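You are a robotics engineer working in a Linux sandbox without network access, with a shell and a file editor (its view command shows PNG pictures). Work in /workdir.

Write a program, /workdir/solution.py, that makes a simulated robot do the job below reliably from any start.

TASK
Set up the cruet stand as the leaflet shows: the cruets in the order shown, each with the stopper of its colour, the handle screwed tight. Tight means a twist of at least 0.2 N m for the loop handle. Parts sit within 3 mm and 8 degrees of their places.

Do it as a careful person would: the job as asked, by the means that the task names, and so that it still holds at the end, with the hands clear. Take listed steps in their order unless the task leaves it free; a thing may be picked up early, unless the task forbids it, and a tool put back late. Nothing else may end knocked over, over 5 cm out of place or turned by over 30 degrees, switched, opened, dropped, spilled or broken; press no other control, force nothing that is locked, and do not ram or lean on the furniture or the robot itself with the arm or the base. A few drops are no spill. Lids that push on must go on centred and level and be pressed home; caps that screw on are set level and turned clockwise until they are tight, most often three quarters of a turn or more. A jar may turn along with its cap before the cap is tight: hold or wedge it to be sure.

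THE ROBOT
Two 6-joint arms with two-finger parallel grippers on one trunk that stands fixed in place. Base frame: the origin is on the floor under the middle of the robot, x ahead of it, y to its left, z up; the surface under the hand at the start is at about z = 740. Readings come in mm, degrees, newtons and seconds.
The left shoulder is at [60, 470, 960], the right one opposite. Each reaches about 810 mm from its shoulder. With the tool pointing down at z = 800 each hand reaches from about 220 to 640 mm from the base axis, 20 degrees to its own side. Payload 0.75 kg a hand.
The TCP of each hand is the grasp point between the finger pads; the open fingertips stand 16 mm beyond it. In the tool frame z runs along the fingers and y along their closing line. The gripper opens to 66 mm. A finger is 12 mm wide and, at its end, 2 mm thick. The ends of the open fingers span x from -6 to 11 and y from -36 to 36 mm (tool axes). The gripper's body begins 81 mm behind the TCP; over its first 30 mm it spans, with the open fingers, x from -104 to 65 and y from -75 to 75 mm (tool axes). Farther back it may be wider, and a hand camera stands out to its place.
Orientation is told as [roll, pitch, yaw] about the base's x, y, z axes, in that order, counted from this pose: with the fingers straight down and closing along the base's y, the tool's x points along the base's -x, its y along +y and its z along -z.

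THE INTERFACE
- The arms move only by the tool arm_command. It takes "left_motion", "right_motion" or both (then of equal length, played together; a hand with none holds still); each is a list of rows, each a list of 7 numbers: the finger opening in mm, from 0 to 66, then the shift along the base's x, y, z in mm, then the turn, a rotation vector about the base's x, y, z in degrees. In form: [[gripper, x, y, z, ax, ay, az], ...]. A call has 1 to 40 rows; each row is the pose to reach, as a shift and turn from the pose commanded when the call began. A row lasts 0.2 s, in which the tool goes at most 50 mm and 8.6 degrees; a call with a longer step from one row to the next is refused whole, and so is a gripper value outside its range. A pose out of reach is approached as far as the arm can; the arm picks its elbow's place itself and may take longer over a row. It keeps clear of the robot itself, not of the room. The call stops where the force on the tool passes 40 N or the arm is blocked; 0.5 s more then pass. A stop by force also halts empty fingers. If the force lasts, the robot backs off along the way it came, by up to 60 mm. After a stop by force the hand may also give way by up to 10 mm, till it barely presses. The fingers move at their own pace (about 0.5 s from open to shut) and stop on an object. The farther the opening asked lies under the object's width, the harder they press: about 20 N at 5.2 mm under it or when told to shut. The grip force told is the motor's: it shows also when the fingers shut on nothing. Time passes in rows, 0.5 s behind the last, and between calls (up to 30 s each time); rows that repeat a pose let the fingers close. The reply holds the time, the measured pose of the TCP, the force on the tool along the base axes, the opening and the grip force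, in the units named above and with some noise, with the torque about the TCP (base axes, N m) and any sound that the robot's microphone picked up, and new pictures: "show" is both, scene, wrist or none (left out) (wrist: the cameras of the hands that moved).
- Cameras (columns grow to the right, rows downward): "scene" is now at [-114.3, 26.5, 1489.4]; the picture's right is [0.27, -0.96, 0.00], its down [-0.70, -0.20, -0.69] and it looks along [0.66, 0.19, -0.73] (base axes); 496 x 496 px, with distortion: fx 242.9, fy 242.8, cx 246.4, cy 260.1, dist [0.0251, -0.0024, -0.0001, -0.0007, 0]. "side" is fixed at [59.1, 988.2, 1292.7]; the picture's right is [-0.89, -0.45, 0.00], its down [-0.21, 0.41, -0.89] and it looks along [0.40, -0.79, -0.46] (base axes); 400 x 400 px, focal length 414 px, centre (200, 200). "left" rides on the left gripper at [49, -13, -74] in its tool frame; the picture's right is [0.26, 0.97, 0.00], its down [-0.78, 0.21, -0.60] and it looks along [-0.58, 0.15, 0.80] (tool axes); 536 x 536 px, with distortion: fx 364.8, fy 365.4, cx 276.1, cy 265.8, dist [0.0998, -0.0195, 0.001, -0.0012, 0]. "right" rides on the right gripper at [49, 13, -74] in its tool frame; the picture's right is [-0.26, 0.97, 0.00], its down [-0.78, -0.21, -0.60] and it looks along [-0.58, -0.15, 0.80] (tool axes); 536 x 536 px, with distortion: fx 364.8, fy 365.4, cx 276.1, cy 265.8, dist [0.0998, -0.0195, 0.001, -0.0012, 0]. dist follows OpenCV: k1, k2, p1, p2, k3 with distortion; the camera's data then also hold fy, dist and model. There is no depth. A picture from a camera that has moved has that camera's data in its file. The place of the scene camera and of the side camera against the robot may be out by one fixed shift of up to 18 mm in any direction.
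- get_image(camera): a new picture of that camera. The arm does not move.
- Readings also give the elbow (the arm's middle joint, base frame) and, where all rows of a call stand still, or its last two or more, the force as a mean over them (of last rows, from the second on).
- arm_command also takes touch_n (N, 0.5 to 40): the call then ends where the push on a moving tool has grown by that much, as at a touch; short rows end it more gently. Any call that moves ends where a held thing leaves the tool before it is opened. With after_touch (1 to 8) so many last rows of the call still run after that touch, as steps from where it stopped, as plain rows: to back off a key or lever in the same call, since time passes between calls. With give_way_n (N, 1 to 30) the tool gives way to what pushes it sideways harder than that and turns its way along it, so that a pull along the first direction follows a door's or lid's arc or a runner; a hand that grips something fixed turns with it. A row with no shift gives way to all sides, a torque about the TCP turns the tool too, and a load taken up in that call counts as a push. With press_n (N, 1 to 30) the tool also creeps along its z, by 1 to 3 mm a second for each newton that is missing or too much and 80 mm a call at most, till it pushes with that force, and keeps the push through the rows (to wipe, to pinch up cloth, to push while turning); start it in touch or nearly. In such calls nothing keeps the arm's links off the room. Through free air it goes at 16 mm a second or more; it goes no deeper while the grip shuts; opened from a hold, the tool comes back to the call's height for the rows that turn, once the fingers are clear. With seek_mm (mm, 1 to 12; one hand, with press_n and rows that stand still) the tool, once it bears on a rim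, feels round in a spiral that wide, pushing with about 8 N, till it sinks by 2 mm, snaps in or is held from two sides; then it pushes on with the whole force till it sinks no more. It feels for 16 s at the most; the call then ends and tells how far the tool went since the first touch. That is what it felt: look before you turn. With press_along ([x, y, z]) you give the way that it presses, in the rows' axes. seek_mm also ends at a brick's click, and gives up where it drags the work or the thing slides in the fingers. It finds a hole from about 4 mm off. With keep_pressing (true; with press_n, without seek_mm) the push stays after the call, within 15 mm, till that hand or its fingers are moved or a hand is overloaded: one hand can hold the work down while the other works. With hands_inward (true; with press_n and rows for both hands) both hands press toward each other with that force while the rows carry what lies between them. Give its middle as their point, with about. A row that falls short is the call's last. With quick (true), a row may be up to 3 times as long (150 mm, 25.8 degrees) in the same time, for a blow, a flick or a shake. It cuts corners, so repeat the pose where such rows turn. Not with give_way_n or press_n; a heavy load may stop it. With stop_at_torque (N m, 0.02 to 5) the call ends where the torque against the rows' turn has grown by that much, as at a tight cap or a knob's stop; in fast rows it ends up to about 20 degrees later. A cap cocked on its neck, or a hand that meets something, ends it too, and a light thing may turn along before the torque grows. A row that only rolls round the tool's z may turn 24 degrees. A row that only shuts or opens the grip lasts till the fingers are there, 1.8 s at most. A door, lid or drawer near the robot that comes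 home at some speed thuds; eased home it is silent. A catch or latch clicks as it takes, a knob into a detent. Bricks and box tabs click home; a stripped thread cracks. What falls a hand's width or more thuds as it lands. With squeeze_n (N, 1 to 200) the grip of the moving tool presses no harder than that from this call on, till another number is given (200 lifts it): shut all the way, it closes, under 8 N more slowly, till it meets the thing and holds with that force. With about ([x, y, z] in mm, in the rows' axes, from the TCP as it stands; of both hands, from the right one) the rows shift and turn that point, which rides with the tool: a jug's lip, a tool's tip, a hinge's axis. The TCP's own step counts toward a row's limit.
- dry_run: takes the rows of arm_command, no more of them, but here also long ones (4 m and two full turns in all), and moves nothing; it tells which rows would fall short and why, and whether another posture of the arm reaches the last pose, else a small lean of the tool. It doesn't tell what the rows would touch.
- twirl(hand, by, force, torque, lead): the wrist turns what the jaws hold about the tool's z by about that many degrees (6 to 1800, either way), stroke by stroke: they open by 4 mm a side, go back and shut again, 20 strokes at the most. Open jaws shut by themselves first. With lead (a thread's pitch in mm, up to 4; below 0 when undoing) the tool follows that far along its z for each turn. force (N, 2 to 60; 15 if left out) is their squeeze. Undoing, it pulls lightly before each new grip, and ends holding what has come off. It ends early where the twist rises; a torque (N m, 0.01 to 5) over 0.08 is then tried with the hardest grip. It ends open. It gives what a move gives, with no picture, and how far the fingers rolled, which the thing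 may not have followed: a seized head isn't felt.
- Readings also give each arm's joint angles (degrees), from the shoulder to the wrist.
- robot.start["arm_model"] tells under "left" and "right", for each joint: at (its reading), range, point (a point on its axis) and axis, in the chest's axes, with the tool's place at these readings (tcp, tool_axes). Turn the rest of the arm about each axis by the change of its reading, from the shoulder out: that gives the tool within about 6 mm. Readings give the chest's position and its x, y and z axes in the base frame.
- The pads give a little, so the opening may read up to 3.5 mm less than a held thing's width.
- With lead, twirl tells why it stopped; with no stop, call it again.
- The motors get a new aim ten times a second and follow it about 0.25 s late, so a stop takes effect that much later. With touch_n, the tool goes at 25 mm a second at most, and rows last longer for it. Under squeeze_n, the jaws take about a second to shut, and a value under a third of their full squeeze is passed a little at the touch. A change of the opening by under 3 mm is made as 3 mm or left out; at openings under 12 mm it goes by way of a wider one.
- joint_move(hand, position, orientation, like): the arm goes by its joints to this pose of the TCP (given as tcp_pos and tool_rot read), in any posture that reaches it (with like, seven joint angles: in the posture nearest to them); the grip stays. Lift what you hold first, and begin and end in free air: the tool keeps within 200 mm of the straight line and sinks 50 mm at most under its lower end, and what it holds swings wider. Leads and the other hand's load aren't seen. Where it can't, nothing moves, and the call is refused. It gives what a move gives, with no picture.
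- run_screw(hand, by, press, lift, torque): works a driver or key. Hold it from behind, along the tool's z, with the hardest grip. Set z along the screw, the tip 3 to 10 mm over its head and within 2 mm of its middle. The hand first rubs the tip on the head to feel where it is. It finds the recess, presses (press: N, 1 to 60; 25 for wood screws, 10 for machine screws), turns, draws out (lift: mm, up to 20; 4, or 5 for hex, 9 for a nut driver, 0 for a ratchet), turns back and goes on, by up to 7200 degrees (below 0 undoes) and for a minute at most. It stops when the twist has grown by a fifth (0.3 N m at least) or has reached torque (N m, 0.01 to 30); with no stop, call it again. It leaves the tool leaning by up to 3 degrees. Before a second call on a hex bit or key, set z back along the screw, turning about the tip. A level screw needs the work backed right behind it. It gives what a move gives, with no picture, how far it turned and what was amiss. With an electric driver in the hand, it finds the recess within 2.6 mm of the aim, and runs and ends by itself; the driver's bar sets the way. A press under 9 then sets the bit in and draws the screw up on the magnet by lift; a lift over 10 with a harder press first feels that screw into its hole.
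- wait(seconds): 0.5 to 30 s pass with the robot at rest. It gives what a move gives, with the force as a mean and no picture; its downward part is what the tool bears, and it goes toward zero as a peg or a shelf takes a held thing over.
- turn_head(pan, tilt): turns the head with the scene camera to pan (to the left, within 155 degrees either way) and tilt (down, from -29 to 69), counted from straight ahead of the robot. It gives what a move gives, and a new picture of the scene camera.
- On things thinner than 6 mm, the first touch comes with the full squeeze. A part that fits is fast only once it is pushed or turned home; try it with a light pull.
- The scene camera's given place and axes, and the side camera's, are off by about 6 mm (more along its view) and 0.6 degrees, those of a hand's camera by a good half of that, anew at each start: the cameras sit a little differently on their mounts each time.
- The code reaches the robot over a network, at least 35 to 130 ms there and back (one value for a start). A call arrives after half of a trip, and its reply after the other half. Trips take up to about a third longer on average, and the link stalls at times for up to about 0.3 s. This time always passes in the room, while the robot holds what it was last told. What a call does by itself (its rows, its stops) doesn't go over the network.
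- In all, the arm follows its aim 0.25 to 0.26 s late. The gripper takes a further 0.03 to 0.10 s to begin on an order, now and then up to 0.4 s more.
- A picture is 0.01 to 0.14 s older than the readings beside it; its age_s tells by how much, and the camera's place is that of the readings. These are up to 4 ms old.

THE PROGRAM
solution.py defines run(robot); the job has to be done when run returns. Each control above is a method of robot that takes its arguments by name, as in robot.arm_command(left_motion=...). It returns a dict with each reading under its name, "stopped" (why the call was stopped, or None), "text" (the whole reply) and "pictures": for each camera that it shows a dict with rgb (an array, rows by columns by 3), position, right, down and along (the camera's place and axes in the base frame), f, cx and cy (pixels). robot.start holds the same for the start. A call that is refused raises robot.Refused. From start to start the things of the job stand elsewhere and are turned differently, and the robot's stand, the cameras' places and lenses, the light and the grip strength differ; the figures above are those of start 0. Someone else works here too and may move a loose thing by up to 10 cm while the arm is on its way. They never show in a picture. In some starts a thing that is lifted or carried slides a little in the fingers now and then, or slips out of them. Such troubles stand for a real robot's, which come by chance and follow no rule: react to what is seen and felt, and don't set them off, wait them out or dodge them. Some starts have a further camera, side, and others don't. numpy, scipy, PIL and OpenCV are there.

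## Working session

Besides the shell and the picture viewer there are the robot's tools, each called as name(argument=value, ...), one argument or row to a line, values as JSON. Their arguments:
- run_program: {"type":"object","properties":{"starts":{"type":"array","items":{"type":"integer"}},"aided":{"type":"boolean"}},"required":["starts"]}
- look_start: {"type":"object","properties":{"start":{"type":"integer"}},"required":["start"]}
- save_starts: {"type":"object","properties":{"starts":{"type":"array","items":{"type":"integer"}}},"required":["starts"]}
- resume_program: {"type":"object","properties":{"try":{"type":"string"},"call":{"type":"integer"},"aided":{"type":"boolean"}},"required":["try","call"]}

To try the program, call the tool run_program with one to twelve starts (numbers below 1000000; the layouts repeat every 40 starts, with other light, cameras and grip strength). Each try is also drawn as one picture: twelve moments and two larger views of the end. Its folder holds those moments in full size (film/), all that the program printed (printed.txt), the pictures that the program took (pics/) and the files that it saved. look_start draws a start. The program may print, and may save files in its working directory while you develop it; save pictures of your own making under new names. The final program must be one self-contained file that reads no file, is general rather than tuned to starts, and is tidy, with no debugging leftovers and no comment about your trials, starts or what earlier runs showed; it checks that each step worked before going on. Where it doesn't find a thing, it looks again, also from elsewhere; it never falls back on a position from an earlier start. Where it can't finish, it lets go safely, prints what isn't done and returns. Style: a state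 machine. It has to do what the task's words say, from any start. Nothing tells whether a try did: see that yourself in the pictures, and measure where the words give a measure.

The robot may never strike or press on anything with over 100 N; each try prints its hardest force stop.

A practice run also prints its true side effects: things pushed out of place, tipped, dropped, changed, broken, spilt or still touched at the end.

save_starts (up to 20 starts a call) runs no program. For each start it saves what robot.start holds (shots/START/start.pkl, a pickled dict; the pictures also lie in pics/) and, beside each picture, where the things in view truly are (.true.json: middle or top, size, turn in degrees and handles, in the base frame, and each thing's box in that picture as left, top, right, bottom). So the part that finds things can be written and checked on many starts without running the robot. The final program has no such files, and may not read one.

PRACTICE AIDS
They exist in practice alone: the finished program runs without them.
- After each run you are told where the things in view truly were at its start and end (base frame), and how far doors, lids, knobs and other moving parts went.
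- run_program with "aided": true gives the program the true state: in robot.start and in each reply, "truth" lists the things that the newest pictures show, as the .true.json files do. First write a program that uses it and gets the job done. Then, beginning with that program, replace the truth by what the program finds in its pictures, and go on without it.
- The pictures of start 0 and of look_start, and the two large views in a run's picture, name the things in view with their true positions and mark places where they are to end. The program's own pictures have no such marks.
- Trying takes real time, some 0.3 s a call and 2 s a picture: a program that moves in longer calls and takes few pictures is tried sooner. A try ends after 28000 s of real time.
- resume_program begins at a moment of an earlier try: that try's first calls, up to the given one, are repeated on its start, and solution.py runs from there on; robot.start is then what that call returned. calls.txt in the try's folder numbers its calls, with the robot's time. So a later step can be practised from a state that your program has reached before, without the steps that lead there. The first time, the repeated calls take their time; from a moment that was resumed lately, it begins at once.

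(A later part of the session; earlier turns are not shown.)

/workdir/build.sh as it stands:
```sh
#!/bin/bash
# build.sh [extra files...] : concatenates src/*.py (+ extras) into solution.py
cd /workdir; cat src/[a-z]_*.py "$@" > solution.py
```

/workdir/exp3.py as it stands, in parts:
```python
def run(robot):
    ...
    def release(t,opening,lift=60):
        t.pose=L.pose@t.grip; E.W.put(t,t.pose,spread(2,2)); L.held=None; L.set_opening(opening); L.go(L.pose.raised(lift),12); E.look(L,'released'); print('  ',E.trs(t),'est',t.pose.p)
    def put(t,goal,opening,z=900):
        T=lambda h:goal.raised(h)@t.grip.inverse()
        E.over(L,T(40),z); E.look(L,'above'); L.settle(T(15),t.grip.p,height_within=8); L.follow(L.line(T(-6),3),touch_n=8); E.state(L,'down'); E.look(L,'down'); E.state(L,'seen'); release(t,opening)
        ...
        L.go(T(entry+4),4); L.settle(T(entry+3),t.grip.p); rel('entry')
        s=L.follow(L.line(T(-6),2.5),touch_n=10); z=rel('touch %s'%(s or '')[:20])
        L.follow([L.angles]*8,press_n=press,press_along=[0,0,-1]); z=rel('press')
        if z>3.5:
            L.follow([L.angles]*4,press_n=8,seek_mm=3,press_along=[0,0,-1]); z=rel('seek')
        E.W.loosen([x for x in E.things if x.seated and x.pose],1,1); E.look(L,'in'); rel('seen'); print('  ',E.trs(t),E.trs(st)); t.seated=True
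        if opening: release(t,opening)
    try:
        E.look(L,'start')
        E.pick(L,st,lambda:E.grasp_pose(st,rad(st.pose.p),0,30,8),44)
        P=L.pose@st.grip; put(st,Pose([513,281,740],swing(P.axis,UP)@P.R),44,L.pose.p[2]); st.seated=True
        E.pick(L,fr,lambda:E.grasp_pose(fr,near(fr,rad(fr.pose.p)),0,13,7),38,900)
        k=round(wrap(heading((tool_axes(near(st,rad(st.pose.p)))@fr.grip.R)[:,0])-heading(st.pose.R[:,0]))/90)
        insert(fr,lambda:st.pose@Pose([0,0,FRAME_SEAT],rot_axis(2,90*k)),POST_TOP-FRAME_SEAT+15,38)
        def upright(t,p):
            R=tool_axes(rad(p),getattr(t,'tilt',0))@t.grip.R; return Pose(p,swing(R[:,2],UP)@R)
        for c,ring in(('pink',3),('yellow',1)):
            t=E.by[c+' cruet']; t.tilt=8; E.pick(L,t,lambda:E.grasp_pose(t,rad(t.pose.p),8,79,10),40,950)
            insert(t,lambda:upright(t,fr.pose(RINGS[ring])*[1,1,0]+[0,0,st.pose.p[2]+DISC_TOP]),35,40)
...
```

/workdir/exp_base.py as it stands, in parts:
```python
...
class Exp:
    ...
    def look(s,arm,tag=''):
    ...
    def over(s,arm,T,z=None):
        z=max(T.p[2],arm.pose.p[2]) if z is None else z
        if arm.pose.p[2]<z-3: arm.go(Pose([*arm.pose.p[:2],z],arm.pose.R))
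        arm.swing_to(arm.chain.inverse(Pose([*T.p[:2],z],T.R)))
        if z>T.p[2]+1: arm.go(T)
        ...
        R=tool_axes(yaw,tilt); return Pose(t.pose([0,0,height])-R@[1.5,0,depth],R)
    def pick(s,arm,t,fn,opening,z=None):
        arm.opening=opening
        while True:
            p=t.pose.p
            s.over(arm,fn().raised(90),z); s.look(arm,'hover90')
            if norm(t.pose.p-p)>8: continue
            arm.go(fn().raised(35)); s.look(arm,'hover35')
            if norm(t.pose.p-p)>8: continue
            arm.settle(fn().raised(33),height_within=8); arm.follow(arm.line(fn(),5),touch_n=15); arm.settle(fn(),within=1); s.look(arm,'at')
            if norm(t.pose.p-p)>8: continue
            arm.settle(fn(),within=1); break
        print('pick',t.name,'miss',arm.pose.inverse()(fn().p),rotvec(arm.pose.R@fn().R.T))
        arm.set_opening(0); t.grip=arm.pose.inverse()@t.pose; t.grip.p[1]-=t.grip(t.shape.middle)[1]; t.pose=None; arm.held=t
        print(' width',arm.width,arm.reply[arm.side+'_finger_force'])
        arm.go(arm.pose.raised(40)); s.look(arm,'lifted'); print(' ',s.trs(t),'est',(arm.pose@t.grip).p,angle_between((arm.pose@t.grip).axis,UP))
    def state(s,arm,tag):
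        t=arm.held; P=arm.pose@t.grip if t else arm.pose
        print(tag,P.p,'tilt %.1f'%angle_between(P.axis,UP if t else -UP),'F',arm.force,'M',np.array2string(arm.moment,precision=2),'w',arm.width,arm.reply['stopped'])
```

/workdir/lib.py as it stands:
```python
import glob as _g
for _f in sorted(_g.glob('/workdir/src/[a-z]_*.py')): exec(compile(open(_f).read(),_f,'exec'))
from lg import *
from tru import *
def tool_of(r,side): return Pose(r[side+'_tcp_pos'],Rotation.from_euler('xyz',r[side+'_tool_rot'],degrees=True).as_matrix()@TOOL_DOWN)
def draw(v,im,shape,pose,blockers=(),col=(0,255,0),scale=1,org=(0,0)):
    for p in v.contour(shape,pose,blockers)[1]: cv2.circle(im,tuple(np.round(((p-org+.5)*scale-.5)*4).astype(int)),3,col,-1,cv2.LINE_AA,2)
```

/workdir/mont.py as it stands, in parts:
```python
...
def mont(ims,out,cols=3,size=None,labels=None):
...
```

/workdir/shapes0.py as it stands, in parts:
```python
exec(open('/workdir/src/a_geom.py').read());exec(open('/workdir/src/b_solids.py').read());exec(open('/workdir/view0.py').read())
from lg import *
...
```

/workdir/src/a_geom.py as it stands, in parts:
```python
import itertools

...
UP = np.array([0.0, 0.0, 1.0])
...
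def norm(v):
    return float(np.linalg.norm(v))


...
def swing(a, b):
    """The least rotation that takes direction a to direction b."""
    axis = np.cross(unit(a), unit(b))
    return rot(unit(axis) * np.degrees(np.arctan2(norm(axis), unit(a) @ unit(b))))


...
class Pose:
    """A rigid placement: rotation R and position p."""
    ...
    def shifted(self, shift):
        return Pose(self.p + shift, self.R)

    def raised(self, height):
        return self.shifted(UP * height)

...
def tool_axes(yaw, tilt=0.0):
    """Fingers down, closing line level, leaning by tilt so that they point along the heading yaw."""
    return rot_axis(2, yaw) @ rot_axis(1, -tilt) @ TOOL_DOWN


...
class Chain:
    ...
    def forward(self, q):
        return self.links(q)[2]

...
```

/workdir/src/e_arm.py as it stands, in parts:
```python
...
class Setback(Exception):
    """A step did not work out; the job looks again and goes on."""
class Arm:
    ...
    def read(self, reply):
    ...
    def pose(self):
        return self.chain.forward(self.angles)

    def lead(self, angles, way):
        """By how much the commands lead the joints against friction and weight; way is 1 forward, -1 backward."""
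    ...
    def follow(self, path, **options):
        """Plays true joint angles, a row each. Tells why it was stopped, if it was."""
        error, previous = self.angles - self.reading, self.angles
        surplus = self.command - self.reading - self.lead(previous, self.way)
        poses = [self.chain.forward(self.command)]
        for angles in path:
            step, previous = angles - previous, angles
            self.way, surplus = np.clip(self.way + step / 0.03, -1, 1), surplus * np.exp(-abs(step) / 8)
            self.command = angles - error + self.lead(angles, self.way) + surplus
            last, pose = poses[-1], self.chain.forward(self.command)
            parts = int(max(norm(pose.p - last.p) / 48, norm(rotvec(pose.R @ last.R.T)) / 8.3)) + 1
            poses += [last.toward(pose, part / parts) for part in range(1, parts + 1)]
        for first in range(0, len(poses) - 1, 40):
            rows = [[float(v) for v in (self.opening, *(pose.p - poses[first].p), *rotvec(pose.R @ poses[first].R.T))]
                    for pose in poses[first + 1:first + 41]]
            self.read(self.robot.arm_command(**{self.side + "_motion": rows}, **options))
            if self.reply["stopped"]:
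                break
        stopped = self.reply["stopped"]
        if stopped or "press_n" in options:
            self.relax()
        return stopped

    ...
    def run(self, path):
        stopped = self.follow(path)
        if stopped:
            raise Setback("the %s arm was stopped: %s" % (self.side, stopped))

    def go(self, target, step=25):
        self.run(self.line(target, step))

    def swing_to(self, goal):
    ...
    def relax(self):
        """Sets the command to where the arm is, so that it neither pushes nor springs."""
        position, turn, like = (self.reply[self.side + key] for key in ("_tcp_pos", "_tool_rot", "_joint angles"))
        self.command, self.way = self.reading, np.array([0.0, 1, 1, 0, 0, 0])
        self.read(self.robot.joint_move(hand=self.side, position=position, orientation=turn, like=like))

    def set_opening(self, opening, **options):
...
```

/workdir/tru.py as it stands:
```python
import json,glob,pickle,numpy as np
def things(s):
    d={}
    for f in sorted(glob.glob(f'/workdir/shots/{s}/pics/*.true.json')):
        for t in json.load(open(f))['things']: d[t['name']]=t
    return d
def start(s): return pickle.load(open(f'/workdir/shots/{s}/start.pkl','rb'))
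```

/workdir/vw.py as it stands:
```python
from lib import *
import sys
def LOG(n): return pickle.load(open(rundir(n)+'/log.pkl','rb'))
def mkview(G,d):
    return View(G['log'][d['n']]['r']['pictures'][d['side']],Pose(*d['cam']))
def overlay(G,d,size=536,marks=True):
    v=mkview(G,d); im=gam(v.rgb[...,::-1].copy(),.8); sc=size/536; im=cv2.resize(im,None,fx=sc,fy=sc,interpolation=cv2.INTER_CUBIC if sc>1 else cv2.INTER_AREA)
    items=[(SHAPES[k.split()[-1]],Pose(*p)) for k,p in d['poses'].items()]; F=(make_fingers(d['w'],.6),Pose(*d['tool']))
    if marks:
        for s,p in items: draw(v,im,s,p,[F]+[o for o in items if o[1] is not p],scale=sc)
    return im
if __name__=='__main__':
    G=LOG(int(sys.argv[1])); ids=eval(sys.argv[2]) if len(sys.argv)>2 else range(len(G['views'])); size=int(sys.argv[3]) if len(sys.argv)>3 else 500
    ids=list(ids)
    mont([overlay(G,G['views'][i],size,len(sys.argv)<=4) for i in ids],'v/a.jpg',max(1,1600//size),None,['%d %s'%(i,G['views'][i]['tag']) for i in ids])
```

```bash
cd /workdir && cut -c1-200 runs/015_start29/printed.txt | head -50; python3 - <<'E'
from vw import *
G=LOG(15)
for i,e in enumerate(G['log']):
    r=e['r']
    if i>=108: print(i,e['call'],e['tag'],r['clock'],r['left_tcp_pos'],r['left_joint angles'],r['left_force'],len(e['k'].get('left_motion',[])),np.round(e['k'].get('left_motion',[[0]])[-1],1),(r['stopped'] or '')[:60])
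E
```

```text
pick stand miss [-0.4  0.4 -0.8] [-0.4  0.1  0.2]
 width 20.6 26.1
  lifted held 0.48/0.56 d[-0.   0.2 -0.6 -1.1 -2.2 -1.8]
  stand c[471.0, 233.0, 782.0] yaw 31.0 tilt 2 z[740.0, 825.0] est [469.8 234.6 743.8] 2.2204965412235196
  above held 0.48/0.56 d[-0.1 -0.  -0.  -0.1  0.   4.4]
down [515.1 281.  740.3] tilt 0.5 F [ 0.9 -0.1  8.2] M [-0.04  0.13  0.02] w 20.6 None
  down held 0.48/0.57 d[ 0.1 -0.1 -0.1  0.4  0.2  0.3]
seen [515.  281.1 740.2] tilt 0.5 F [0.2 0.1 8.1] M [-0.05  0.03  0.01] w 20.6 None
   stand c[514.0, 281.0, 778.0] yaw 27.0 tilt 0 z[740.0, 817.0] est [514.7 281.1 740.4]
pick frame miss [ 0.3 -0.1  1.2] [-0.2 -0.1 -0.1]
 width 23.2 25.7
  lifted held 0.54/0.47 d[-1.8 -0.1  0.1  0.1 -0.1 -0.3]
  frame c[432.0, 435.0, 790.0] yaw -85.0 tilt 0 z[778.0, 801.0] est [431.5 434.7 778.7] 0.6795746348483828
  over held 0.59/0.46 d[-0.   0.   0.1 -0.  -0.   0.1]
  near held 0.58/0.47 d[ 0. -0. -0. -0.  0. -0.]
   ready [ 0.1  0.4 47.9] yaw 0.4 tilt 0.3 F [ 1.2 -1.4  2.5] 64.2
   entry [-0.2 -0.5 40.7] yaw -0.0 tilt 0.4 F [ 1.3 -1.7  1.5] 65.6
   touch stopped in row 18 (l [-0.1  0.   0.2] yaw -0.4 tilt 0.4 F [0.2 0.  7. ] 70.6
   press [-0.2  0.1  0.1] yaw -0.4 tilt 0.4 F [-1.9  0.3  8.2] 73.5
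  in held 0.55/0.45 d[-0.   0.  -0.   0.1  0.1  0.1]
   seen [0.1 0.1 0. ] yaw -0.3 tilt 0.5 F [-0.9  1.4  8. ] 74.3
   frame c[514.0, 281.0, 793.0] yaw -153.0 tilt 0 z[781.0, 805.0] stand c[514.0, 281.0, 778.0] yaw 27.0 tilt 0 z[740.0, 817.0]
   frame c[514.0, 281.0, 793.0] yaw -153.0 tilt 0 z[782.0, 804.0] est [514.9 281.1 781.9]
pick pink cruet miss [ 0.4  0.2 -0.2] [-0.3 -0.1  0.2]
 width 19.2 26.1
  lifted held 0.48/0.84 d[ 0.3 -0.1  0.2 -0.4 -0.5  0. ]
  pink cruet c[320.0, 176.0, 823.0] yaw 62.0 tilt 0 z[778.0, 868.0] est [320.1 175.5 777.9] 0.2528010970453225
  over held 0.47/0.84 d[-0.1 -0.   0.1 -0.  -0.   0. ]
  near held 0.48/0.84 d[ 0.1 -0.  -0.1 -0.   0.   0. ]
   ready [ 1.5 -2.8 46.6] yaw -0.1 tilt 0.5 F [-4.   1.9 -0.1] 105.8
   entry [-0.4 -0.4 38.3] yaw 0.2 tilt 0.4 F [ 0.6 -0.2  1.2] 108.8
   touch stopped in row 19 (l [-0.2  0.9  1.7] yaw -0.3 tilt 0.3 F [ 1.7 -0.2  2.5] 114.1
   press [-0.7 -1.7  1.4] yaw -0.2 tilt 0.4 F [-1.1  1.4  7.7] 117.0
  in held 0.47/0.72 d[-1.3  0.4  0.3  0.6  2.2  0. ]
   seen [0.1 1.6 1.8] yaw -0.2 tilt 2.0 F [-0.2  0.1  8. ] 117.8
   pink cruet c[559.0, 266.0, 801.0] yaw 89.0 tilt 2 z[756.0, 847.0] stand c[514.0, 281.0, 778.0] yaw 27.0 tilt 0 z[740.0, 817.0]
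   pink cruet c[558.0, 267.0, 801.0] yaw 89.0 tilt 0 z[756.0, 846.0] est [557.2 267.  757.6]
pick yellow cruet miss [ 34.2 -26.6 104.7] [-1.1 -1.3  2.3]
 width 0.0 19.5
  lifted held 0.06/0.40 d[-2.5  0.1 -0.6  0.3  3.4  0.1]
  yellow cruet c[408.0, 82.0, 785.0] yaw 171.0 tilt 0 z[740.0, 830.0] est [422.5  82.8 777. ] 3.9316370927288857
  over held 0.03/0.41 d[-0.6 -1.6  0.4 -1.2  0.6  0.1]
  near held 0.07/0.42 d[ 0.3  1.2 -0.2  2.9 -0.2 -0.2]
   ready [ 90.9 193.   25. ] yaw -25.5 tilt 5.0 F [ -4.4  22.5 -15.4] 161.6
   entry [  9.8 268.1  73.6] yaw -28.6 tilt 7.8 F [-5.   3.6  1.8] 173.5
Traceback (most recent call last):
108 arm_command hover35 136.1 [435.2, 92.1, 938.1] [46.7, 30.6, 0.0, 69.5, -4.1, 70.4, 0.5] [11.4, 20.7, 3.7] 2 [40.  -7.4  7.4 -6.3  0.7  1.1  1.1] 
109 arm_command hover35 137.1 [434.7, 92.2, 937.6] [46.7, 30.6, 0.0, 69.6, -4.0, 70.4, 0.8] [19.4, 16.6, 10.3] 2 [40.  -2.9  1.3 -1.2  0.   0.6  1. ] 
110 arm_command hover35 137.8 [433.9, 92.4, 937.3] [46.6, 30.6, 0.0, 69.8, -3.8, 70.4, 1.1] [17.9, 14.6, 6.8] 2 [ 40.    8.9 -14.4 -10.3  -0.8  -0.6  -0.1] 
111 arm_command hover35 138.8 [445.9, 84.9, 939.7] [46.3, 32.9, 0.0, 65.5, -4.0, 71.4, -0.3] [3.0, 36.6, -4.5] 2 [ 40.   10.7 -16.6   9.7  -2.3  -1.5  -0. ] 
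112 arm_command hover35 139.5 [446.9, 83.1, 939.2] [46.3, 32.9, 0.0, 65.6, -3.7, 70.7, -0.2] [14.0, 20.1, 4.9] 2 [40.  -2.4  3.4 -8.7  0.9  0.6 -0. ] 
113 arm_command hover35 140.5 [446.9, 83.1, 939.3] [46.3, 32.9, 0.0, 65.6, -3.7, 70.7, -0.2] [6.0, 28.4, 0.0] 2 [40.   1.4 -1.7  1.3 -0.3 -0.2  0. ] 
114 arm_command hover35 141.5 [447.7, 82.9, 939.5] [46.2, 33.2, 0.0, 65.0, -3.7, 71.3, -0.3] [1.7, 34.5, -3.8] 2 [40.   1.1 -1.4  1.2 -0.2 -0.1  0. ] 
115 arm_command at 142.2 [447.9, 82.8, 939.8] [46.2, 33.3, 0.0, 64.9, -3.7, 71.3, -0.3] [1.7, 34.7, -2.8] 1 [40.  0.  0.  0.  0.  0.  0.] 
116 arm_command at 143.1 [441.5, 86.6, 937.2] [46.3, 32.2, 0.0, 67.1, -3.3, 70.8, 1.6] [16.6, 3.0, 5.7] 2 [ 40.  -20.1  29.4 -13.8   3.9   3.    1.2] 
117 arm_command at 144.1 [439.0, 88.8, 936.5] [46.3, 32.0, 0.0, 67.5, -3.3, 71.3, 1.6] [15.8, 15.0, 2.7] 2 [40.  -2.   2.7  6.2 -0.2  0.  -0.2] 
118 arm_command at 144.8 [438.2, 89.1, 936.5] [46.4, 31.8, 0.0, 67.9, -3.3, 71.1, 1.6] [19.6, 12.0, 10.3] 2 [ 40.   -1.4   2.2 -15.2   1.1   0.7   0. ] 
119 arm_command at 145.8 [438.1, 89.1, 936.4] [46.4, 31.8, 0.0, 67.9, -3.3, 71.1, 1.6] [16.0, 17.0, 6.4] 2 [40.   1.8 -2.7 -0.8 -0.2 -0.2 -0. ] 
120 arm_command at 146.8 [438.7, 88.4, 936.5] [46.4, 32.0, 0.0, 67.4, -3.3, 71.4, 0.9] [3.3, 31.7, -3.8] 2 [40.   2.6 -3.9  2.3 -0.6 -0.4 -0. ] 
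121 arm_command at 147.7 [439.4, 87.9, 937.0] [46.4, 32.2, 0.0, 67.1, -3.3, 71.5, 0.7] [3.8, 31.0, -1.9] 2 [40.   0.2 -0.2 -0.7  0.   0.   0. ] 
122 arm_command at 148.7 [438.4, 87.9, 936.6] [46.4, 31.9, 0.0, 67.6, -3.2, 71.0, 0.9] [11.0, 21.6, 3.9] 2 [40.  -2.2  3.1 -2.7  0.5  0.3 -0. ] 
123 arm_command at 150.0 [438.2, 88.1, 936.5] [46.4, 31.9, 0.0, 67.7, -3.2, 71.1, 1.0] [14.0, 19.3, 5.1] 3 [0. 0. 0. 0. 0. 0. 0.] 
124 arm_command at 151.0 [440.2, 66.6, 972.7] [48.0, 36.1, 0.0, 53.4, -3.5, 82.0, 0.5] [2.3, 28.9, -16.6] 4 [  0.   18.4 -28.9 109.   -0.5  -0.   -0.5] 
125 arm_command lifted 151.8 [440.0, 66.2, 973.1] [48.0, 36.2, 0.0, 53.3, -3.5, 82.1, 0.5] [1.3, 25.5, -14.2] 1 [0. 0. 0. 0. 0. 0. 0.] 
126 arm_command lifted 152.7 [440.0, 65.6, 973.1] [48.0, 36.2, 0.0, 53.1, -3.5, 82.2, 0.5] [3.4, 21.4, -11.5] 13 [  0.  127.1 244.7  97.2  -6.1 -13.4  30.4] 
127 arm_command over 153.4 [439.9, 65.3, 973.2] [48.0, 36.3, 0.0, 53.1, -3.5, 82.2, 0.7] [5.4, 17.9, -9.5] 1 [0. 0. 0. 0. 0. 0. 0.] 
128 arm_command over 154.3 [439.9, 65.1, 973.2] [48.1, 36.3, 0.0, 53.0, -3.5, 82.2, 0.7] [6.3, 17.2, -9.4] 12 [ 0.  21.5 16.2 87.1  0.9 -7.   2.5] 
129 arm_command near 155.1 [439.7, 64.8, 973.3] [48.1, 36.3, 0.0, 53.0, -3.5, 82.2, 0.7] [6.0, 17.0, -8.6] 1 [0. 0. 0. 0. 0. 0. 0.] 
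130 arm_command near 156.2 [428.8, 72.4, 965.2] [48.3, 34.1, 0.0, 58.3, -3.2, 80.4, 4.1] [22.1, -5.5, 1.2] 2 [ 0.  -7.  18.2 -2.3  1.1  0.3  1.4] 
131 arm_command near 157.2 [427.5, 73.5, 965.4] [48.5, 34.0, 0.0, 58.2, -3.8, 81.0, 3.2] [11.0, 4.1, -7.9] 2 [ 0.   0.9  2.8  1.5  1.2 -0.7 -1.7] 
132 arm_command near 157.9 [432.6, 69.8, 974.9] [48.7, 34.3, 0.0, 56.1, -4.8, 81.5, 2.0] [-2.9, 16.3, -18.3] 3 [  0.   52.7 -13.8  19.4  -2.1  -4.8   1. ] 
133 arm_command near 158.7 [433.4, 69.8, 975.4] [48.7, 34.6, 0.0, 55.6, -4.9, 81.8, 1.8] [-3.9, 17.1, -16.3] 2 [  0.    8.9 -12.1   3.3  -0.5  -1.1  -0.8] 
134 arm_command near 159.6 [435.3, 68.6, 975.8] [48.7, 35.2, 0.0, 54.4, -5.0, 82.4, 1.3] [-3.5, 18.1, -15.3] 2 [ 0.   2.9 -2.4 -0.2 -0.1 -0.2 -0.1] 
135 arm_command near 160.6 [438.8, 65.7, 976.3] [48.6, 36.0, 0.0, 52.9, -5.0, 82.6, 0.6] [-4.3, 19.5, -16.1] 2 [ 0.   2.8 -2.8  0.7 -0.1 -0.3 -0.1] 
136 arm_command near 161.6 [441.3, 64.1, 976.9] [48.6, 36.8, 0.0, 51.5, -5.1, 83.3, 0.3] [-4.4, 22.5, -15.4] 2 [ 0.   1.6 -2.3  0.1 -0.1 -0.2 -0.2] 
137 arm_command near 162.3 [441.5, 64.0, 977.0] [48.6, 36.8, 0.0, 51.4, -5.1, 83.3, 0.3] [-3.5, 21.2, -15.0] 40 [  0.  -69.5  -3.1 -32.    2.9   7.5  -2.8] 
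138 arm_command near 166.7 [429.3, 81.4, 966.8] [47.9, 31.7, 0.0, 62.2, -4.1, 78.0, 4.0] [16.1, -15.7, -4.0] 19 [ 0.  -0.5 33.7 -0.5 -0.3  0.1  3.1] 
139 arm_command near 167.7 [431.0, 85.5, 969.0] [48.0, 31.0, 0.0, 63.0, -5.3, 77.6, 3.7] [13.9, -14.5, -5.9] 2 [ 0.   0.6  3.2  3.6  0.7 -1.3 -1.2] 
140 arm_command near 168.6 [431.4, 84.6, 969.3] [48.0, 30.9, 0.0, 63.1, -5.3, 77.3, 3.3] [13.8, -14.5, -5.2] 2 [ 0.  -0.5 -2.   0.7 -0.5 -0.1 -0.5] 
141 arm_command near 169.7 [466.8, 62.5, 996.7] [47.2, 37.7, 0.0, 46.8, -6.3, 82.1, -1.2] [-3.6, 3.8, -3.1] 2 [  0.   38.4 -19.1  17.6  -1.7  -3.9  -0.2] 
142 arm_command near 170.8 [494.9, 36.1, 1027.5] [47.1, 49.0, 0.0, 21.1, -6.8, 90.4, -4.2] [-10.9, 12.4, -3.4] 2 [  0.   32.  -24.6  15.7  -1.7  -3.8  -1. ] 
143 arm_command near 171.8 [496.6, 34.8, 1027.4] [47.1, 52.0, 0.0, 15.2, -6.8, 93.2, -4.9] [-7.7, 8.9, -0.6] 3 [  0.   41.1 -27.    6.5  -1.8  -3.9  -0.7] 
144 arm_command near 172.6 [498.3, 33.2, 1027.3] [47.1, 53.1, 0.0, 13.1, -6.8, 93.6, -5.5] [-5.8, 7.1, 1.6] 2 [ 0.  13.1 -7.6 -4.4 -0.4 -0.8 -0.1] 
145 arm_command near 173.5 [499.4, 32.3, 1026.1] [47.0, 53.6, 0.0, 12.4, -6.8, 93.6, -5.6] [-5.0, 3.6, 1.8] 2 [ 0.   2.1 -1.8 -3.5  0.1  0.1 -0.1] 
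146 arm_command near 174.3 [499.6, 32.1, 1025.8] [47.0, 53.7, 0.0, 12.3, -6.8, 93.6, -5.7] [-5.6, 4.4, 2.1] 40 [  0.  -88.1 -11.7 -35.9   5.2  10.7  -4.3] 
147 arm_command near 175.8 [499.1, 36.3, 1021.7] [46.8, 48.1, 0.0, 24.1, -6.7, 87.8, -3.9] [-10.2, 10.7, -4.8] 40 [  0.  -36.7  56.9 -37.4   0.5   4.    4.3] stopped in row 4 (left hand): the force on the tool changed 
```

```bash
cd /workdir && python3 - <<'E'
from vw import *
G=LOG(15)
for i,e in enumerate(G['log']):
    r=e['r']
    if 14<=i<=42: print(i,e['call'][:5],e['tag'],r['clock'],r['left_tcp_pos'],np.array(r['left_joint angles'])[[0,1,3,4,5,6]],r['left_force'],r['left_gripper_width'],len(e['k'].get('left_motion',[])),np.round(e['k'].get('left_motion',[[0]])[-1],1),(r['stopped'] or '')[:60])
print(G['log'][-1]['r']['text'][:400])
import glob
mont(sorted(glob.glob('runs/015_start29/film/*'))[8:11],'v/a.jpg',3,500)
E
```

```text
14 arm_c at 18.2 [483.7, 224.5, 777.5] [31.  41.1 83.3 -2.6 55.6  1.4] [1.2, -0.9, 2.4] 44.0 1 [44.  0.  0.  0.  0.  0.  0.] 
15 arm_c at 19.2 [484.1, 223.9, 776.4] [30.9 41.2 83.3 -2.4 55.3  1.3] [-5.5, 3.4, 2.1] 44.0 2 [44.   4.5 -2.5  3.5 -0.4 -0.7  0. ] 
16 arm_c at 20.6 [484.5, 224.2, 776.4] [30.9 41.3 83.3 -2.5 55.3  1.3] [-7.2, 4.3, 3.2] 20.6 3 [0. 0. 0. 0. 0. 0. 0.] 
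17 arm_c at 21.8 [472.2, 232.3, 779.9] [30.9 41.3 82.6 -2.5 60.7  1.3] [4.6, -3.5, -22.4] 20.6 3 [ 0.   3.  -0.8 59.2 -0.7 -1.7  0.2] 
18 arm_c lifted 22.5 [472.6, 232.4, 780.6] [30.9 41.2 82.5 -2.5 60.8  1.3] [6.3, -4.2, -24.1] 20.6 1 [0. 0. 0. 0. 0. 0. 0.] 
19 arm_c lifted 23.8 [514.8, 278.8, 790.8] [23.6 41.1 80.3 -2.3 60.1 -5.8] [-8.3, 3.5, -12.1] 20.6 3 [  0.   37.7  52.  -25.5   0.5   0.6  -0.1] 
20 arm_c above 24.5 [515.2, 278.7, 791.0] [23.6 41.2 80.2 -2.3 60.  -5.8] [-7.9, 3.7, -11.8] 20.6 1 [0. 0. 0. 0. 0. 0. 0.] 
21 arm_c above 25.6 [515.7, 279.2, 794.3] [ 23.7  41.2  79.4  -2.9  61.4 -10.1] [-9.8, 4.6, -11.5] 20.6 2 [ 0.  -3.9  0.7 -0.7  1.6  1.5 -5. ] 
22 arm_c above 26.5 [514.8, 278.7, 794.3] [ 23.9  41.2  79.4  -3.   61.5 -10.3] [2.4, -0.8, -9.2] 20.6 2 [ 0.  -5.   1.9 -4.2  0.4  0.8 -0. ] 
23 arm_c above 27.5 [514.9, 281.1, 793.2] [ 23.6  41.3  79.4  -2.9  61.6 -10.6] [-2.8, 1.8, -10.1] 20.6 2 [ 0.   0.3  3.  -0.7  0.1  0.1  0.3] 
24 arm_c above 28.4 [514.0, 278.7, 793.0] [ 23.9  41.3  79.4  -2.9  61.6 -10.6] [0.2, 0.4, -9.5] 20.6 2 [ 0.  -0.8 -4.1  0.6 -0.1 -0.1 -0.5] 
25 arm_c above 29.4 [514.0, 278.9, 792.8] [ 23.9  41.4  79.4  -2.9  61.6 -10.6] [-5.4, 2.2, -9.6] 20.6 2 [ 0.   1.8  3.   0.4 -0.  -0.1  0.4] 
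26 arm_c above 30.4 [514.8, 280.9, 792.4] [ 23.7  41.4  79.4  -3.1  61.7 -10.4] [-4.3, 1.5, -10.6] 20.6 2 [ 0.   1.4  0.2  1.  -0.1 -0.2  0.1] 
27 arm_c above 32.6 [516.0, 279.3, 777.0] [23.7 43.1 79.5 -2.8 59.4 -9.9] [0.7, -0.2, 1.0] 20.6 9 [  0.   -1.7  -2.1 -27.5  -0.6   0.6   0.5] stopped in row 8 (left hand): the force on the tool changed 
28 joint above 33.4 [516.1, 279.4, 777.0] [23.7 43.1 79.5 -2.8 59.4 -9.9] [0.9, -0.1, 8.2] 20.6 0 [0] 
29 arm_c down 34.2 [516.1, 279.4, 777.0] [23.7 43.1 79.5 -2.8 59.4 -9.9] [0.2, 0.1, 8.1] 20.6 1 [0. 0. 0. 0. 0. 0. 0.] 
30 arm_c down 35.6 [514.9, 279.8, 773.7] [23.7 43.5 79.5 -2.8 59.4 -9.9] [0.0, -0.1, 2.4] 43.7 3 [44.  0.  0.  0.  0.  0.  0.] 
31 arm_c down 37.6 [516.1, 279.8, 831.5] [ 23.7  38.2  77.1  -2.7  67.5 -10.1] [-1.1, 0.6, -5.1] 43.7 7 [44.   6.3 -1.9 81.8 -0.8 -2.4  0.4] 
32 arm_c released 38.4 [516.3, 279.8, 831.9] [ 23.7  38.1  77.1  -2.7  67.5 -10.1] [1.3, -0.6, -3.2] 43.7 1 [44.  0.  0.  0.  0.  0.  0.] 
33 arm_c released 39.8 [514.7, 281.7, 898.4] [23.7 33.1 72.6 -3.  77.3 -9.8] [-1.1, -0.5, -3.8] 37.8 4 [38.  -2.7  1.9 65.7  0.3  0.2  0.6] 
34 arm_c released 42.0 [437.0, 436.0, 897.8] [  6.4  11.1 107.8  -2.6  61.1  11.9] [8.4, -1.6, -0.8] 37.8 8 [ 38.  -79.6 157.1 -13.1  -1.7  -2.5  38.6] 
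35 arm_c released 43.1 [438.1, 436.7, 849.1] [  6.3  16.1 111.4  -2.9  52.3  12.1] [2.0, -0.6, 2.6] 37.8 3 [ 38.   -1.1   1.  -60.7   0.4   1.6  -0.6] 
36 arm_c hover90 43.9 [437.3, 436.6, 848.3] [  6.3  16.2 111.5  -2.9  52.1  12.1] [1.9, -0.9, 2.9] 37.8 1 [38.  0.  0.  0.  0.  0.  0.] 
37 arm_c hover90 45.4 [437.7, 432.8, 795.8] [  6.7  23.1 113.3  -2.7  43.5  12.6] [1.9, -0.3, 2.0] 37.8 4 [ 38.   -0.5  -5.5 -54.9  -0.7   0.2  -0.2] 
38 arm_c hover35 46.1 [437.6, 432.8, 795.4] [  6.7  23.1 113.4  -2.7  43.5  12.6] [1.0, -0.7, 3.3] 37.8 1 [38.  0.  0.  0.  0.  0.  0.] 
39 arm_c hover35 47.2 [437.1, 433.4, 793.7] [  6.5  23.3 113.4  -2.7  43.3  12.6] [0.2, -0.4, 2.1] 37.8 2 [38.  -0.8  3.5 -0.6  0.   0.2  0.5] 
40 arm_c hover35 48.1 [436.9, 434.8, 793.5] [  6.3  23.3 113.5  -2.7  43.3  12.6] [1.4, 0.1, 2.1] 37.8 2 [38.  -0.5  0.8 -0.3  0.   0.1  0.1] 
41 arm_c hover35 50.4 [436.9, 433.5, 760.8] [  6.3  28.  113.9  -2.4  38.1  11.8] [1.7, 0.1, 2.3] 37.8 8 [ 38.   -0.2  -3.2 -34.4  -0.2  -0.   -1.1] 
42 arm_c at 51.2 [436.7, 433.5, 760.6] [  6.3  28.  113.9  -2.4  38.   11.8] [2.1, 0.3, 3.4] 37.8 1 [38.  0.  0.  0.  0.  0.  0.] 
clock: 175.8
left_tcp_pos: [499.1, 36.3, 1021.7]
left_tool_rot: [8.1, -19.6, -51.1]
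left_force: [-10.2, 10.7, -4.8]
left_moment: [-0.12, -0.13, -0.02]
left_gripper_width: 0.0
left_finger_force: 19.9
left_joint angles: [46.8, 48.1, 0.0, 24.1, -6.7, 87.8, -3.9]
left_elbow: [240.0, 278.0, 1116.1]
right_tcp_pos: [363.0, -26.5, 959.1]
right_tool_rot: [-1.7, 0.4, -2.1]
right_force: [5.5, 8.9, 4.0]
right
```

```bash
cd /workdir && python3 - <<'E'
s=open('src/e_arm.py').read()
s=s.replace("surplus = self.command - self.reading - self.lead(previous, self.way)","surplus = np.clip(self.command - self.reading - self.lead(previous, self.way), -1.2, 1.2)")
s=s.replace('''            raise Setback("the %s arm was stopped: %s" % (self.side, stopped))
''','''            raise Setback("the %s arm was stopped: %s" % (self.side, stopped))
        if norm(self.chain.forward(path[-1]).p - self.pose.p) > 30:
            self.relax()
            raise Setback("the %s arm did not get there" % self.side)
''')
s=s.replace('''        self.read(self.robot.joint_move(hand=self.side, position=position, orientation=turn, like=like))
''','''        with contextlib.suppress(self.robot.Refused):
            self.read(self.robot.joint_move(hand=self.side, position=position, orientation=turn, like=like))
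''')
open('src/e_arm.py','w').write(s)
s=open('src/a_geom.py').read()
s=s.replace("import itertools","import contextlib\nimport itertools")
open('src/a_geom.py','w').write(s)
s=open('exp_base.py').read()
s=s.replace("def pick(s,arm,t,fn,opening,z=None):","def pick(s,arm,t,fn,opening,z=None,lift=True):")
s=s.replace("        arm.go(arm.pose.raised(40)); s.look(arm,'lifted')","        if not lift: return\n        arm.go(arm.pose.raised(40)); s.look(arm,'lifted')")
open('exp_base.py','w').write(s)
s=open('exp3.py').read()
s=s.replace("E.look(L,'start')","E.over(E.R,Pose([380,-420,1040],tool_axes(0))); E.look(L,'start')")
s=s.replace("0,30,8),44)","0,30,8),44,lift=False)")
s=s.replace("P=L.pose@st.grip; put(st,Pose([513,281,740],swing(P.axis,UP)@P.R),44,L.pose.p[2]); st.seated=True","L.go(L.pose.shifted([30,55,0]),6); E.state(L,'slid'); L.relax(); E.look(L,'slid'); E.state(L,'seen'); release(st,44); st.seated=True")
open('exp3.py','w').write(s)
E
./build.sh exp_base.py exp3.py
```

```text
(no output)
```

run_program(
  starts=[29],
  aided=true,
)

```text
start 29: the program crashed; ended at 2 s after 2 calls; force stops 0; side effects: none; picture: runs/016_start29/film.png
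truly, at the start (base frame, mm): cruet stand middle [483.0, 226.0, 778.0], turned 32.0 degrees; ring frame middle [435.0, 435.0, 751.0], turned -85.0 degrees; pink cruet middle [322.0, 175.0, 785.0], turned 61.0 degrees; pink stopper middle [347.0, 110.0, 759.0], turned 145.0 degrees; green cruet middle [524.0, 40.0, 785.0], turned -179.0 degrees; green stopper middle [293.0, 87.0, 759.0], turned 139.0 degrees; yellow cruet middle [408.0, 82.0, 785.0], turned 171.0 degrees; yellow stopper middle [306.0, -201.0, 759.0], turned -143.0 degrees; blue cruet middle [508.0, -21.0, 785.0], turned -9.0 degrees; blue stopper middle [463.0, -197.0, 759.0], turned -126.0 degrees; loop handle middle [304.0, 231.0, 749.0], turned -114.0 degrees; drilled stopper block middle [345.0, -25.0, 752.0], turned -90.0 degrees; cruet leaflet middle [724.0, 429.0, 873.0], turned -90.0 degrees; large tree tier middle [450.0, -340.0, 770.0], turned -79.0 degrees; candelabra leaflet middle [726.0, 1.0, 873.0], turned 90.0 degrees
truly, at the end (base frame, mm): cruet stand middle [483.0, 226.0, 778.0], turned 32.0 degrees; ring frame middle [435.0, 435.0, 751.0], turned -85.0 degrees; pink cruet middle [322.0, 175.0, 785.0], turned 61.0 degrees; pink stopper middle [347.0, 110.0, 759.0], turned 145.0 degrees; green cruet middle [524.0, 40.0, 785.0], turned -179.0 degrees; green stopper middle [293.0, 87.0, 759.0], turned 139.0 degrees; yellow cruet middle [408.0, 82.0, 785.0], turned 171.0 degrees; yellow stopper middle [306.0, -201.0, 759.0], turned -143.0 degrees; blue cruet middle [508.0, -21.0, 785.0], turned -9.0 degrees; blue stopper middle [463.0, -197.0, 759.0], turned -126.0 degrees; loop handle middle [304.0, 231.0, 749.0], turned -114.0 degrees; drilled stopper block middle [345.0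, -25.0, 752.0], turned -90.0 degrees; cruet leaflet middle [724.0, 429.0, 873.0], turned -90.0 degrees; large tree tier middle [450.0, -340.0, 770.0], turned -79.0 degrees; candelabra leaflet middle [726.0, 1.0, 873.0], turned 90.0 degrees
Traceback (most recent call last):
  File "solution.py", line 846, in run
    E.over(E.R,Pose([380,-420,1040],tool_axes(0))); E.look(L,'start')
    ~~~~~~^^^^^^^^^^^^^^^^^^^^^^^^^^^^^^^^^^^^^^^^
  File "solution.py", line 800, in over
    if arm.pose.p[2]<z-3: arm.go(Pose([*arm.pose.p[:2],z],arm.pose.R))
                          ~~~~~~^^^^^^^^^^^^^^^^^^^^^^^^^^^^^^^^^^^^^^
  File "solution.py", line 610, in go
    self.run(self.line(target, step))
             ~~~~~~~~~^^^^^^^^^^^^^^
  File "solution.py", line 598, in line
    path.append(self.solve(start.toward(target, share), path[-1]))
                ~~~~~~~~~~^^^^^^^^^^^^^^^^^^^^^^^^^^^^^^^^^^^^^^^
  File "solution.py", line 590, in solve
    raise Setback("a pose is out of reach")
<run_path>.Setback: a pose is out of reach
```

```bash
cd /workdir && sed -i 's/E.over(E.R,Pose(\[380,-420,1040\],tool_axes(0)))/E.R.swing_to(E.R.chain.inverse(Pose([380,-420,1040],tool_axes(0))))/' exp3.py && ./build.sh exp_base.py exp3.py && python3 mock.py 29 2>&1 | head -3; python3 - <<'E'
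from tru import *
A=np.array([start(s)['left_tcp_pos']+start(s)['right_tcp_pos'] for s in range(40)]); print(A.min(0),A.max(0),A.mean(0))
print(np.round(A[:,1]-A[:,4]).min())
E
```

```text
  hover90 stand? 0.10 2
  hover35 stand? 0.08 2
  at stand? 0.10 2
[ 260.9   30.9  965.6  269.  -717.4  960.4] [ 400.3  386.  1090.6  465.1  -20.5 1086.8] [ 329.2375  146.8    1032.865   339.8275 -181.3975 1028.13  ]
230.0
```

run_program(
  starts=[29],
  aided=true,
)

```text
start 29: the program crashed; ended at 364 s after 251 calls; force stops 0; side effects: none; picture: runs/017_start29/film.png
truly, at the start (base frame, mm): cruet stand middle [483.0, 226.0, 778.0], turned 32.0 degrees; ring frame middle [435.0, 435.0, 751.0], turned -85.0 degrees; pink cruet middle [322.0, 175.0, 785.0], turned 61.0 degrees; pink stopper middle [347.0, 110.0, 759.0], turned 145.0 degrees; green cruet middle [524.0, 40.0, 785.0], turned -179.0 degrees; green stopper middle [293.0, 87.0, 759.0], turned 139.0 degrees; yellow cruet middle [408.0, 82.0, 785.0], turned 171.0 degrees; yellow stopper middle [306.0, -201.0, 759.0], turned -143.0 degrees; blue cruet middle [508.0, -21.0, 785.0], turned -9.0 degrees; blue stopper middle [463.0, -197.0, 759.0], turned -126.0 degrees; loop handle middle [304.0, 231.0, 749.0], turned -114.0 degrees; drilled stopper block middle [345.0, -25.0, 752.0], turned -90.0 degrees; cruet leaflet middle [724.0, 429.0, 873.0], turned -90.0 degrees; large tree tier middle [450.0, -340.0, 770.0], turned -79.0 degrees; candelabra leaflet middle [726.0, 1.0, 873.0], turned 90.0 degrees
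truly, at the end (base frame, mm): cruet stand middle [504.0, 265.0, 778.0], turned 32.0 degrees; ring frame middle [504.0, 265.0, 793.0], turned -150.0 degrees; pink cruet middle [549.0, 253.0, 801.0], turned 86.0 degrees; pink stopper middle [549.0, 253.0, 851.0], turned 172.0 degrees; green cruet middle [524.0, 40.0, 785.0], turned -179.0 degrees; green stopper middle [293.0, 87.0, 759.0], turned 139.0 degrees; yellow cruet middle [460.0, 277.0, 801.0], turned -167.0 degrees; yellow stopper middle [306.0, -201.0, 759.0], turned -143.0 degrees; blue cruet middle [508.0, -21.0, 785.0], turned -9.0 degrees; blue stopper middle [463.0, -197.0, 759.0], turned -126.0 degrees; loop handle middle [378.0, 452.0, 749.0], turned -95.0 degrees; medium tree tier middle [360.0, -500.0, 769.0], turned -79.0 degrees; large tree tier middle [450.0, -340.0, 770.0], turned -79.0 degrees; pointed tree top middle [510.0, -500.0, 771.0], turned -79.0 degrees; cruet leaflet middle [724.0, 429.0, 873.0], turned -90.0 degrees; tree leaflet middle [724.0, -431.0, 873.0], turned -90.0 degrees
t hand): the force on the tool changed by as much as was asked; the commanded pose now lies on the row's line, as far along as the tool got
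probe -50 [441.5 432.  759. ] 49.71678015334681 [-0.6 -0.7  9.4] [129. -14.  17.] stopped in row 22 (left hand): the force on the tool changed by as much as was asked; the commanded pose now lies on the row's line, as far along as the tool got
probe -60 [443.4 430.  783.5] 59.92708923344722 [-0.6  0.1  9.1] [108.  -8.   6.] stopped in row 16 (left hand): the force on the tool changed by as much as was asked; the commanded pose now lies on the row's line, as far along as the tool got
probe -70 [441.9 430.7 809.5] 70.0942770044436 [-1.2 -0.4  8.6] [121. -13.  14.] stopped in row 10 (left hand): the force on the tool changed by as much as was asked; the commanded pose now lies on the row's line, as far along as the tool got
pick handle miss [-0.5  0.4  0.7] [ 0.1 -0.1 -0.5]
 width 11.5 26.0
  lifted held 0.47/0.66 d[-0.3  0.  -0.  -4.6  1.7 -0.4]
  handle c[302.0, 231.0, 787.0] yaw -114.0 tilt 96 z[767.0, 806.0] est [348.1 210.4 791.6] 95.80222652774383
  above held 0.49/0.63 d[-1.  -0.4  1.1 -1.9  0.5 -0.2]
down [439.8 439.9 755.6] tilt 95.6 F [ 0.4 -0.2  8.2] M [-0.07  0.02  0.01] w 11.5 None
  down held 0.45/0.64 d[ 0.4  0.3 -0.7 -2.  -0.6 -0.4]
seen [440.2 440.1 755.3] tilt 96.2 F [-0.7  0.3  8.5] M [0.   0.04 0.02] w 11.5 None
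   handle c[391.0, 442.0, 749.0] yaw -90.0 tilt 96 z[729.0, 769.0] est [440.3 441.3 755.3]
moved: at handle c[378.0, 452.0, 749.0] yaw -95.0 tilt 96 z[729.0, 769.0]
Traceback (most recent call last):
  File "solution.py", line 864, in run
    E.pick(L,hd,lambda:E.grasp_pose(hd,heading(-hd.pose.axis),45,42,10),36,900)
    ~~~~~~^^^^^^^^^^^^^^^^^^^^^^^^^^^^^^^^^^^^^^^^^^^^^^^^^^^^^^^^^^^^^^^^^^^^^
  File "solution.py", line 809, in pick
    s.over(arm,fn().raised(90),z); s.look(arm,'hover90')
    ~~~~~~^^^^^^^^^^^^^^^^^^^^^^^
  File "solution.py", line 802, in over
    if z>T.p[2]+1: arm.go(T)
                   ~~~~~~^^^
  File "solution.py", line 610, in go
    self.run(self.line(target, step))
    ~~~~~~~~^^^^^^^^^^^^^^^^^^^^^^^^^
  File "solution.py", line 607, in run
    raise Setback("the %s arm did not get there" % self.side)
<run_path>.Setback: the left arm did not get there
```

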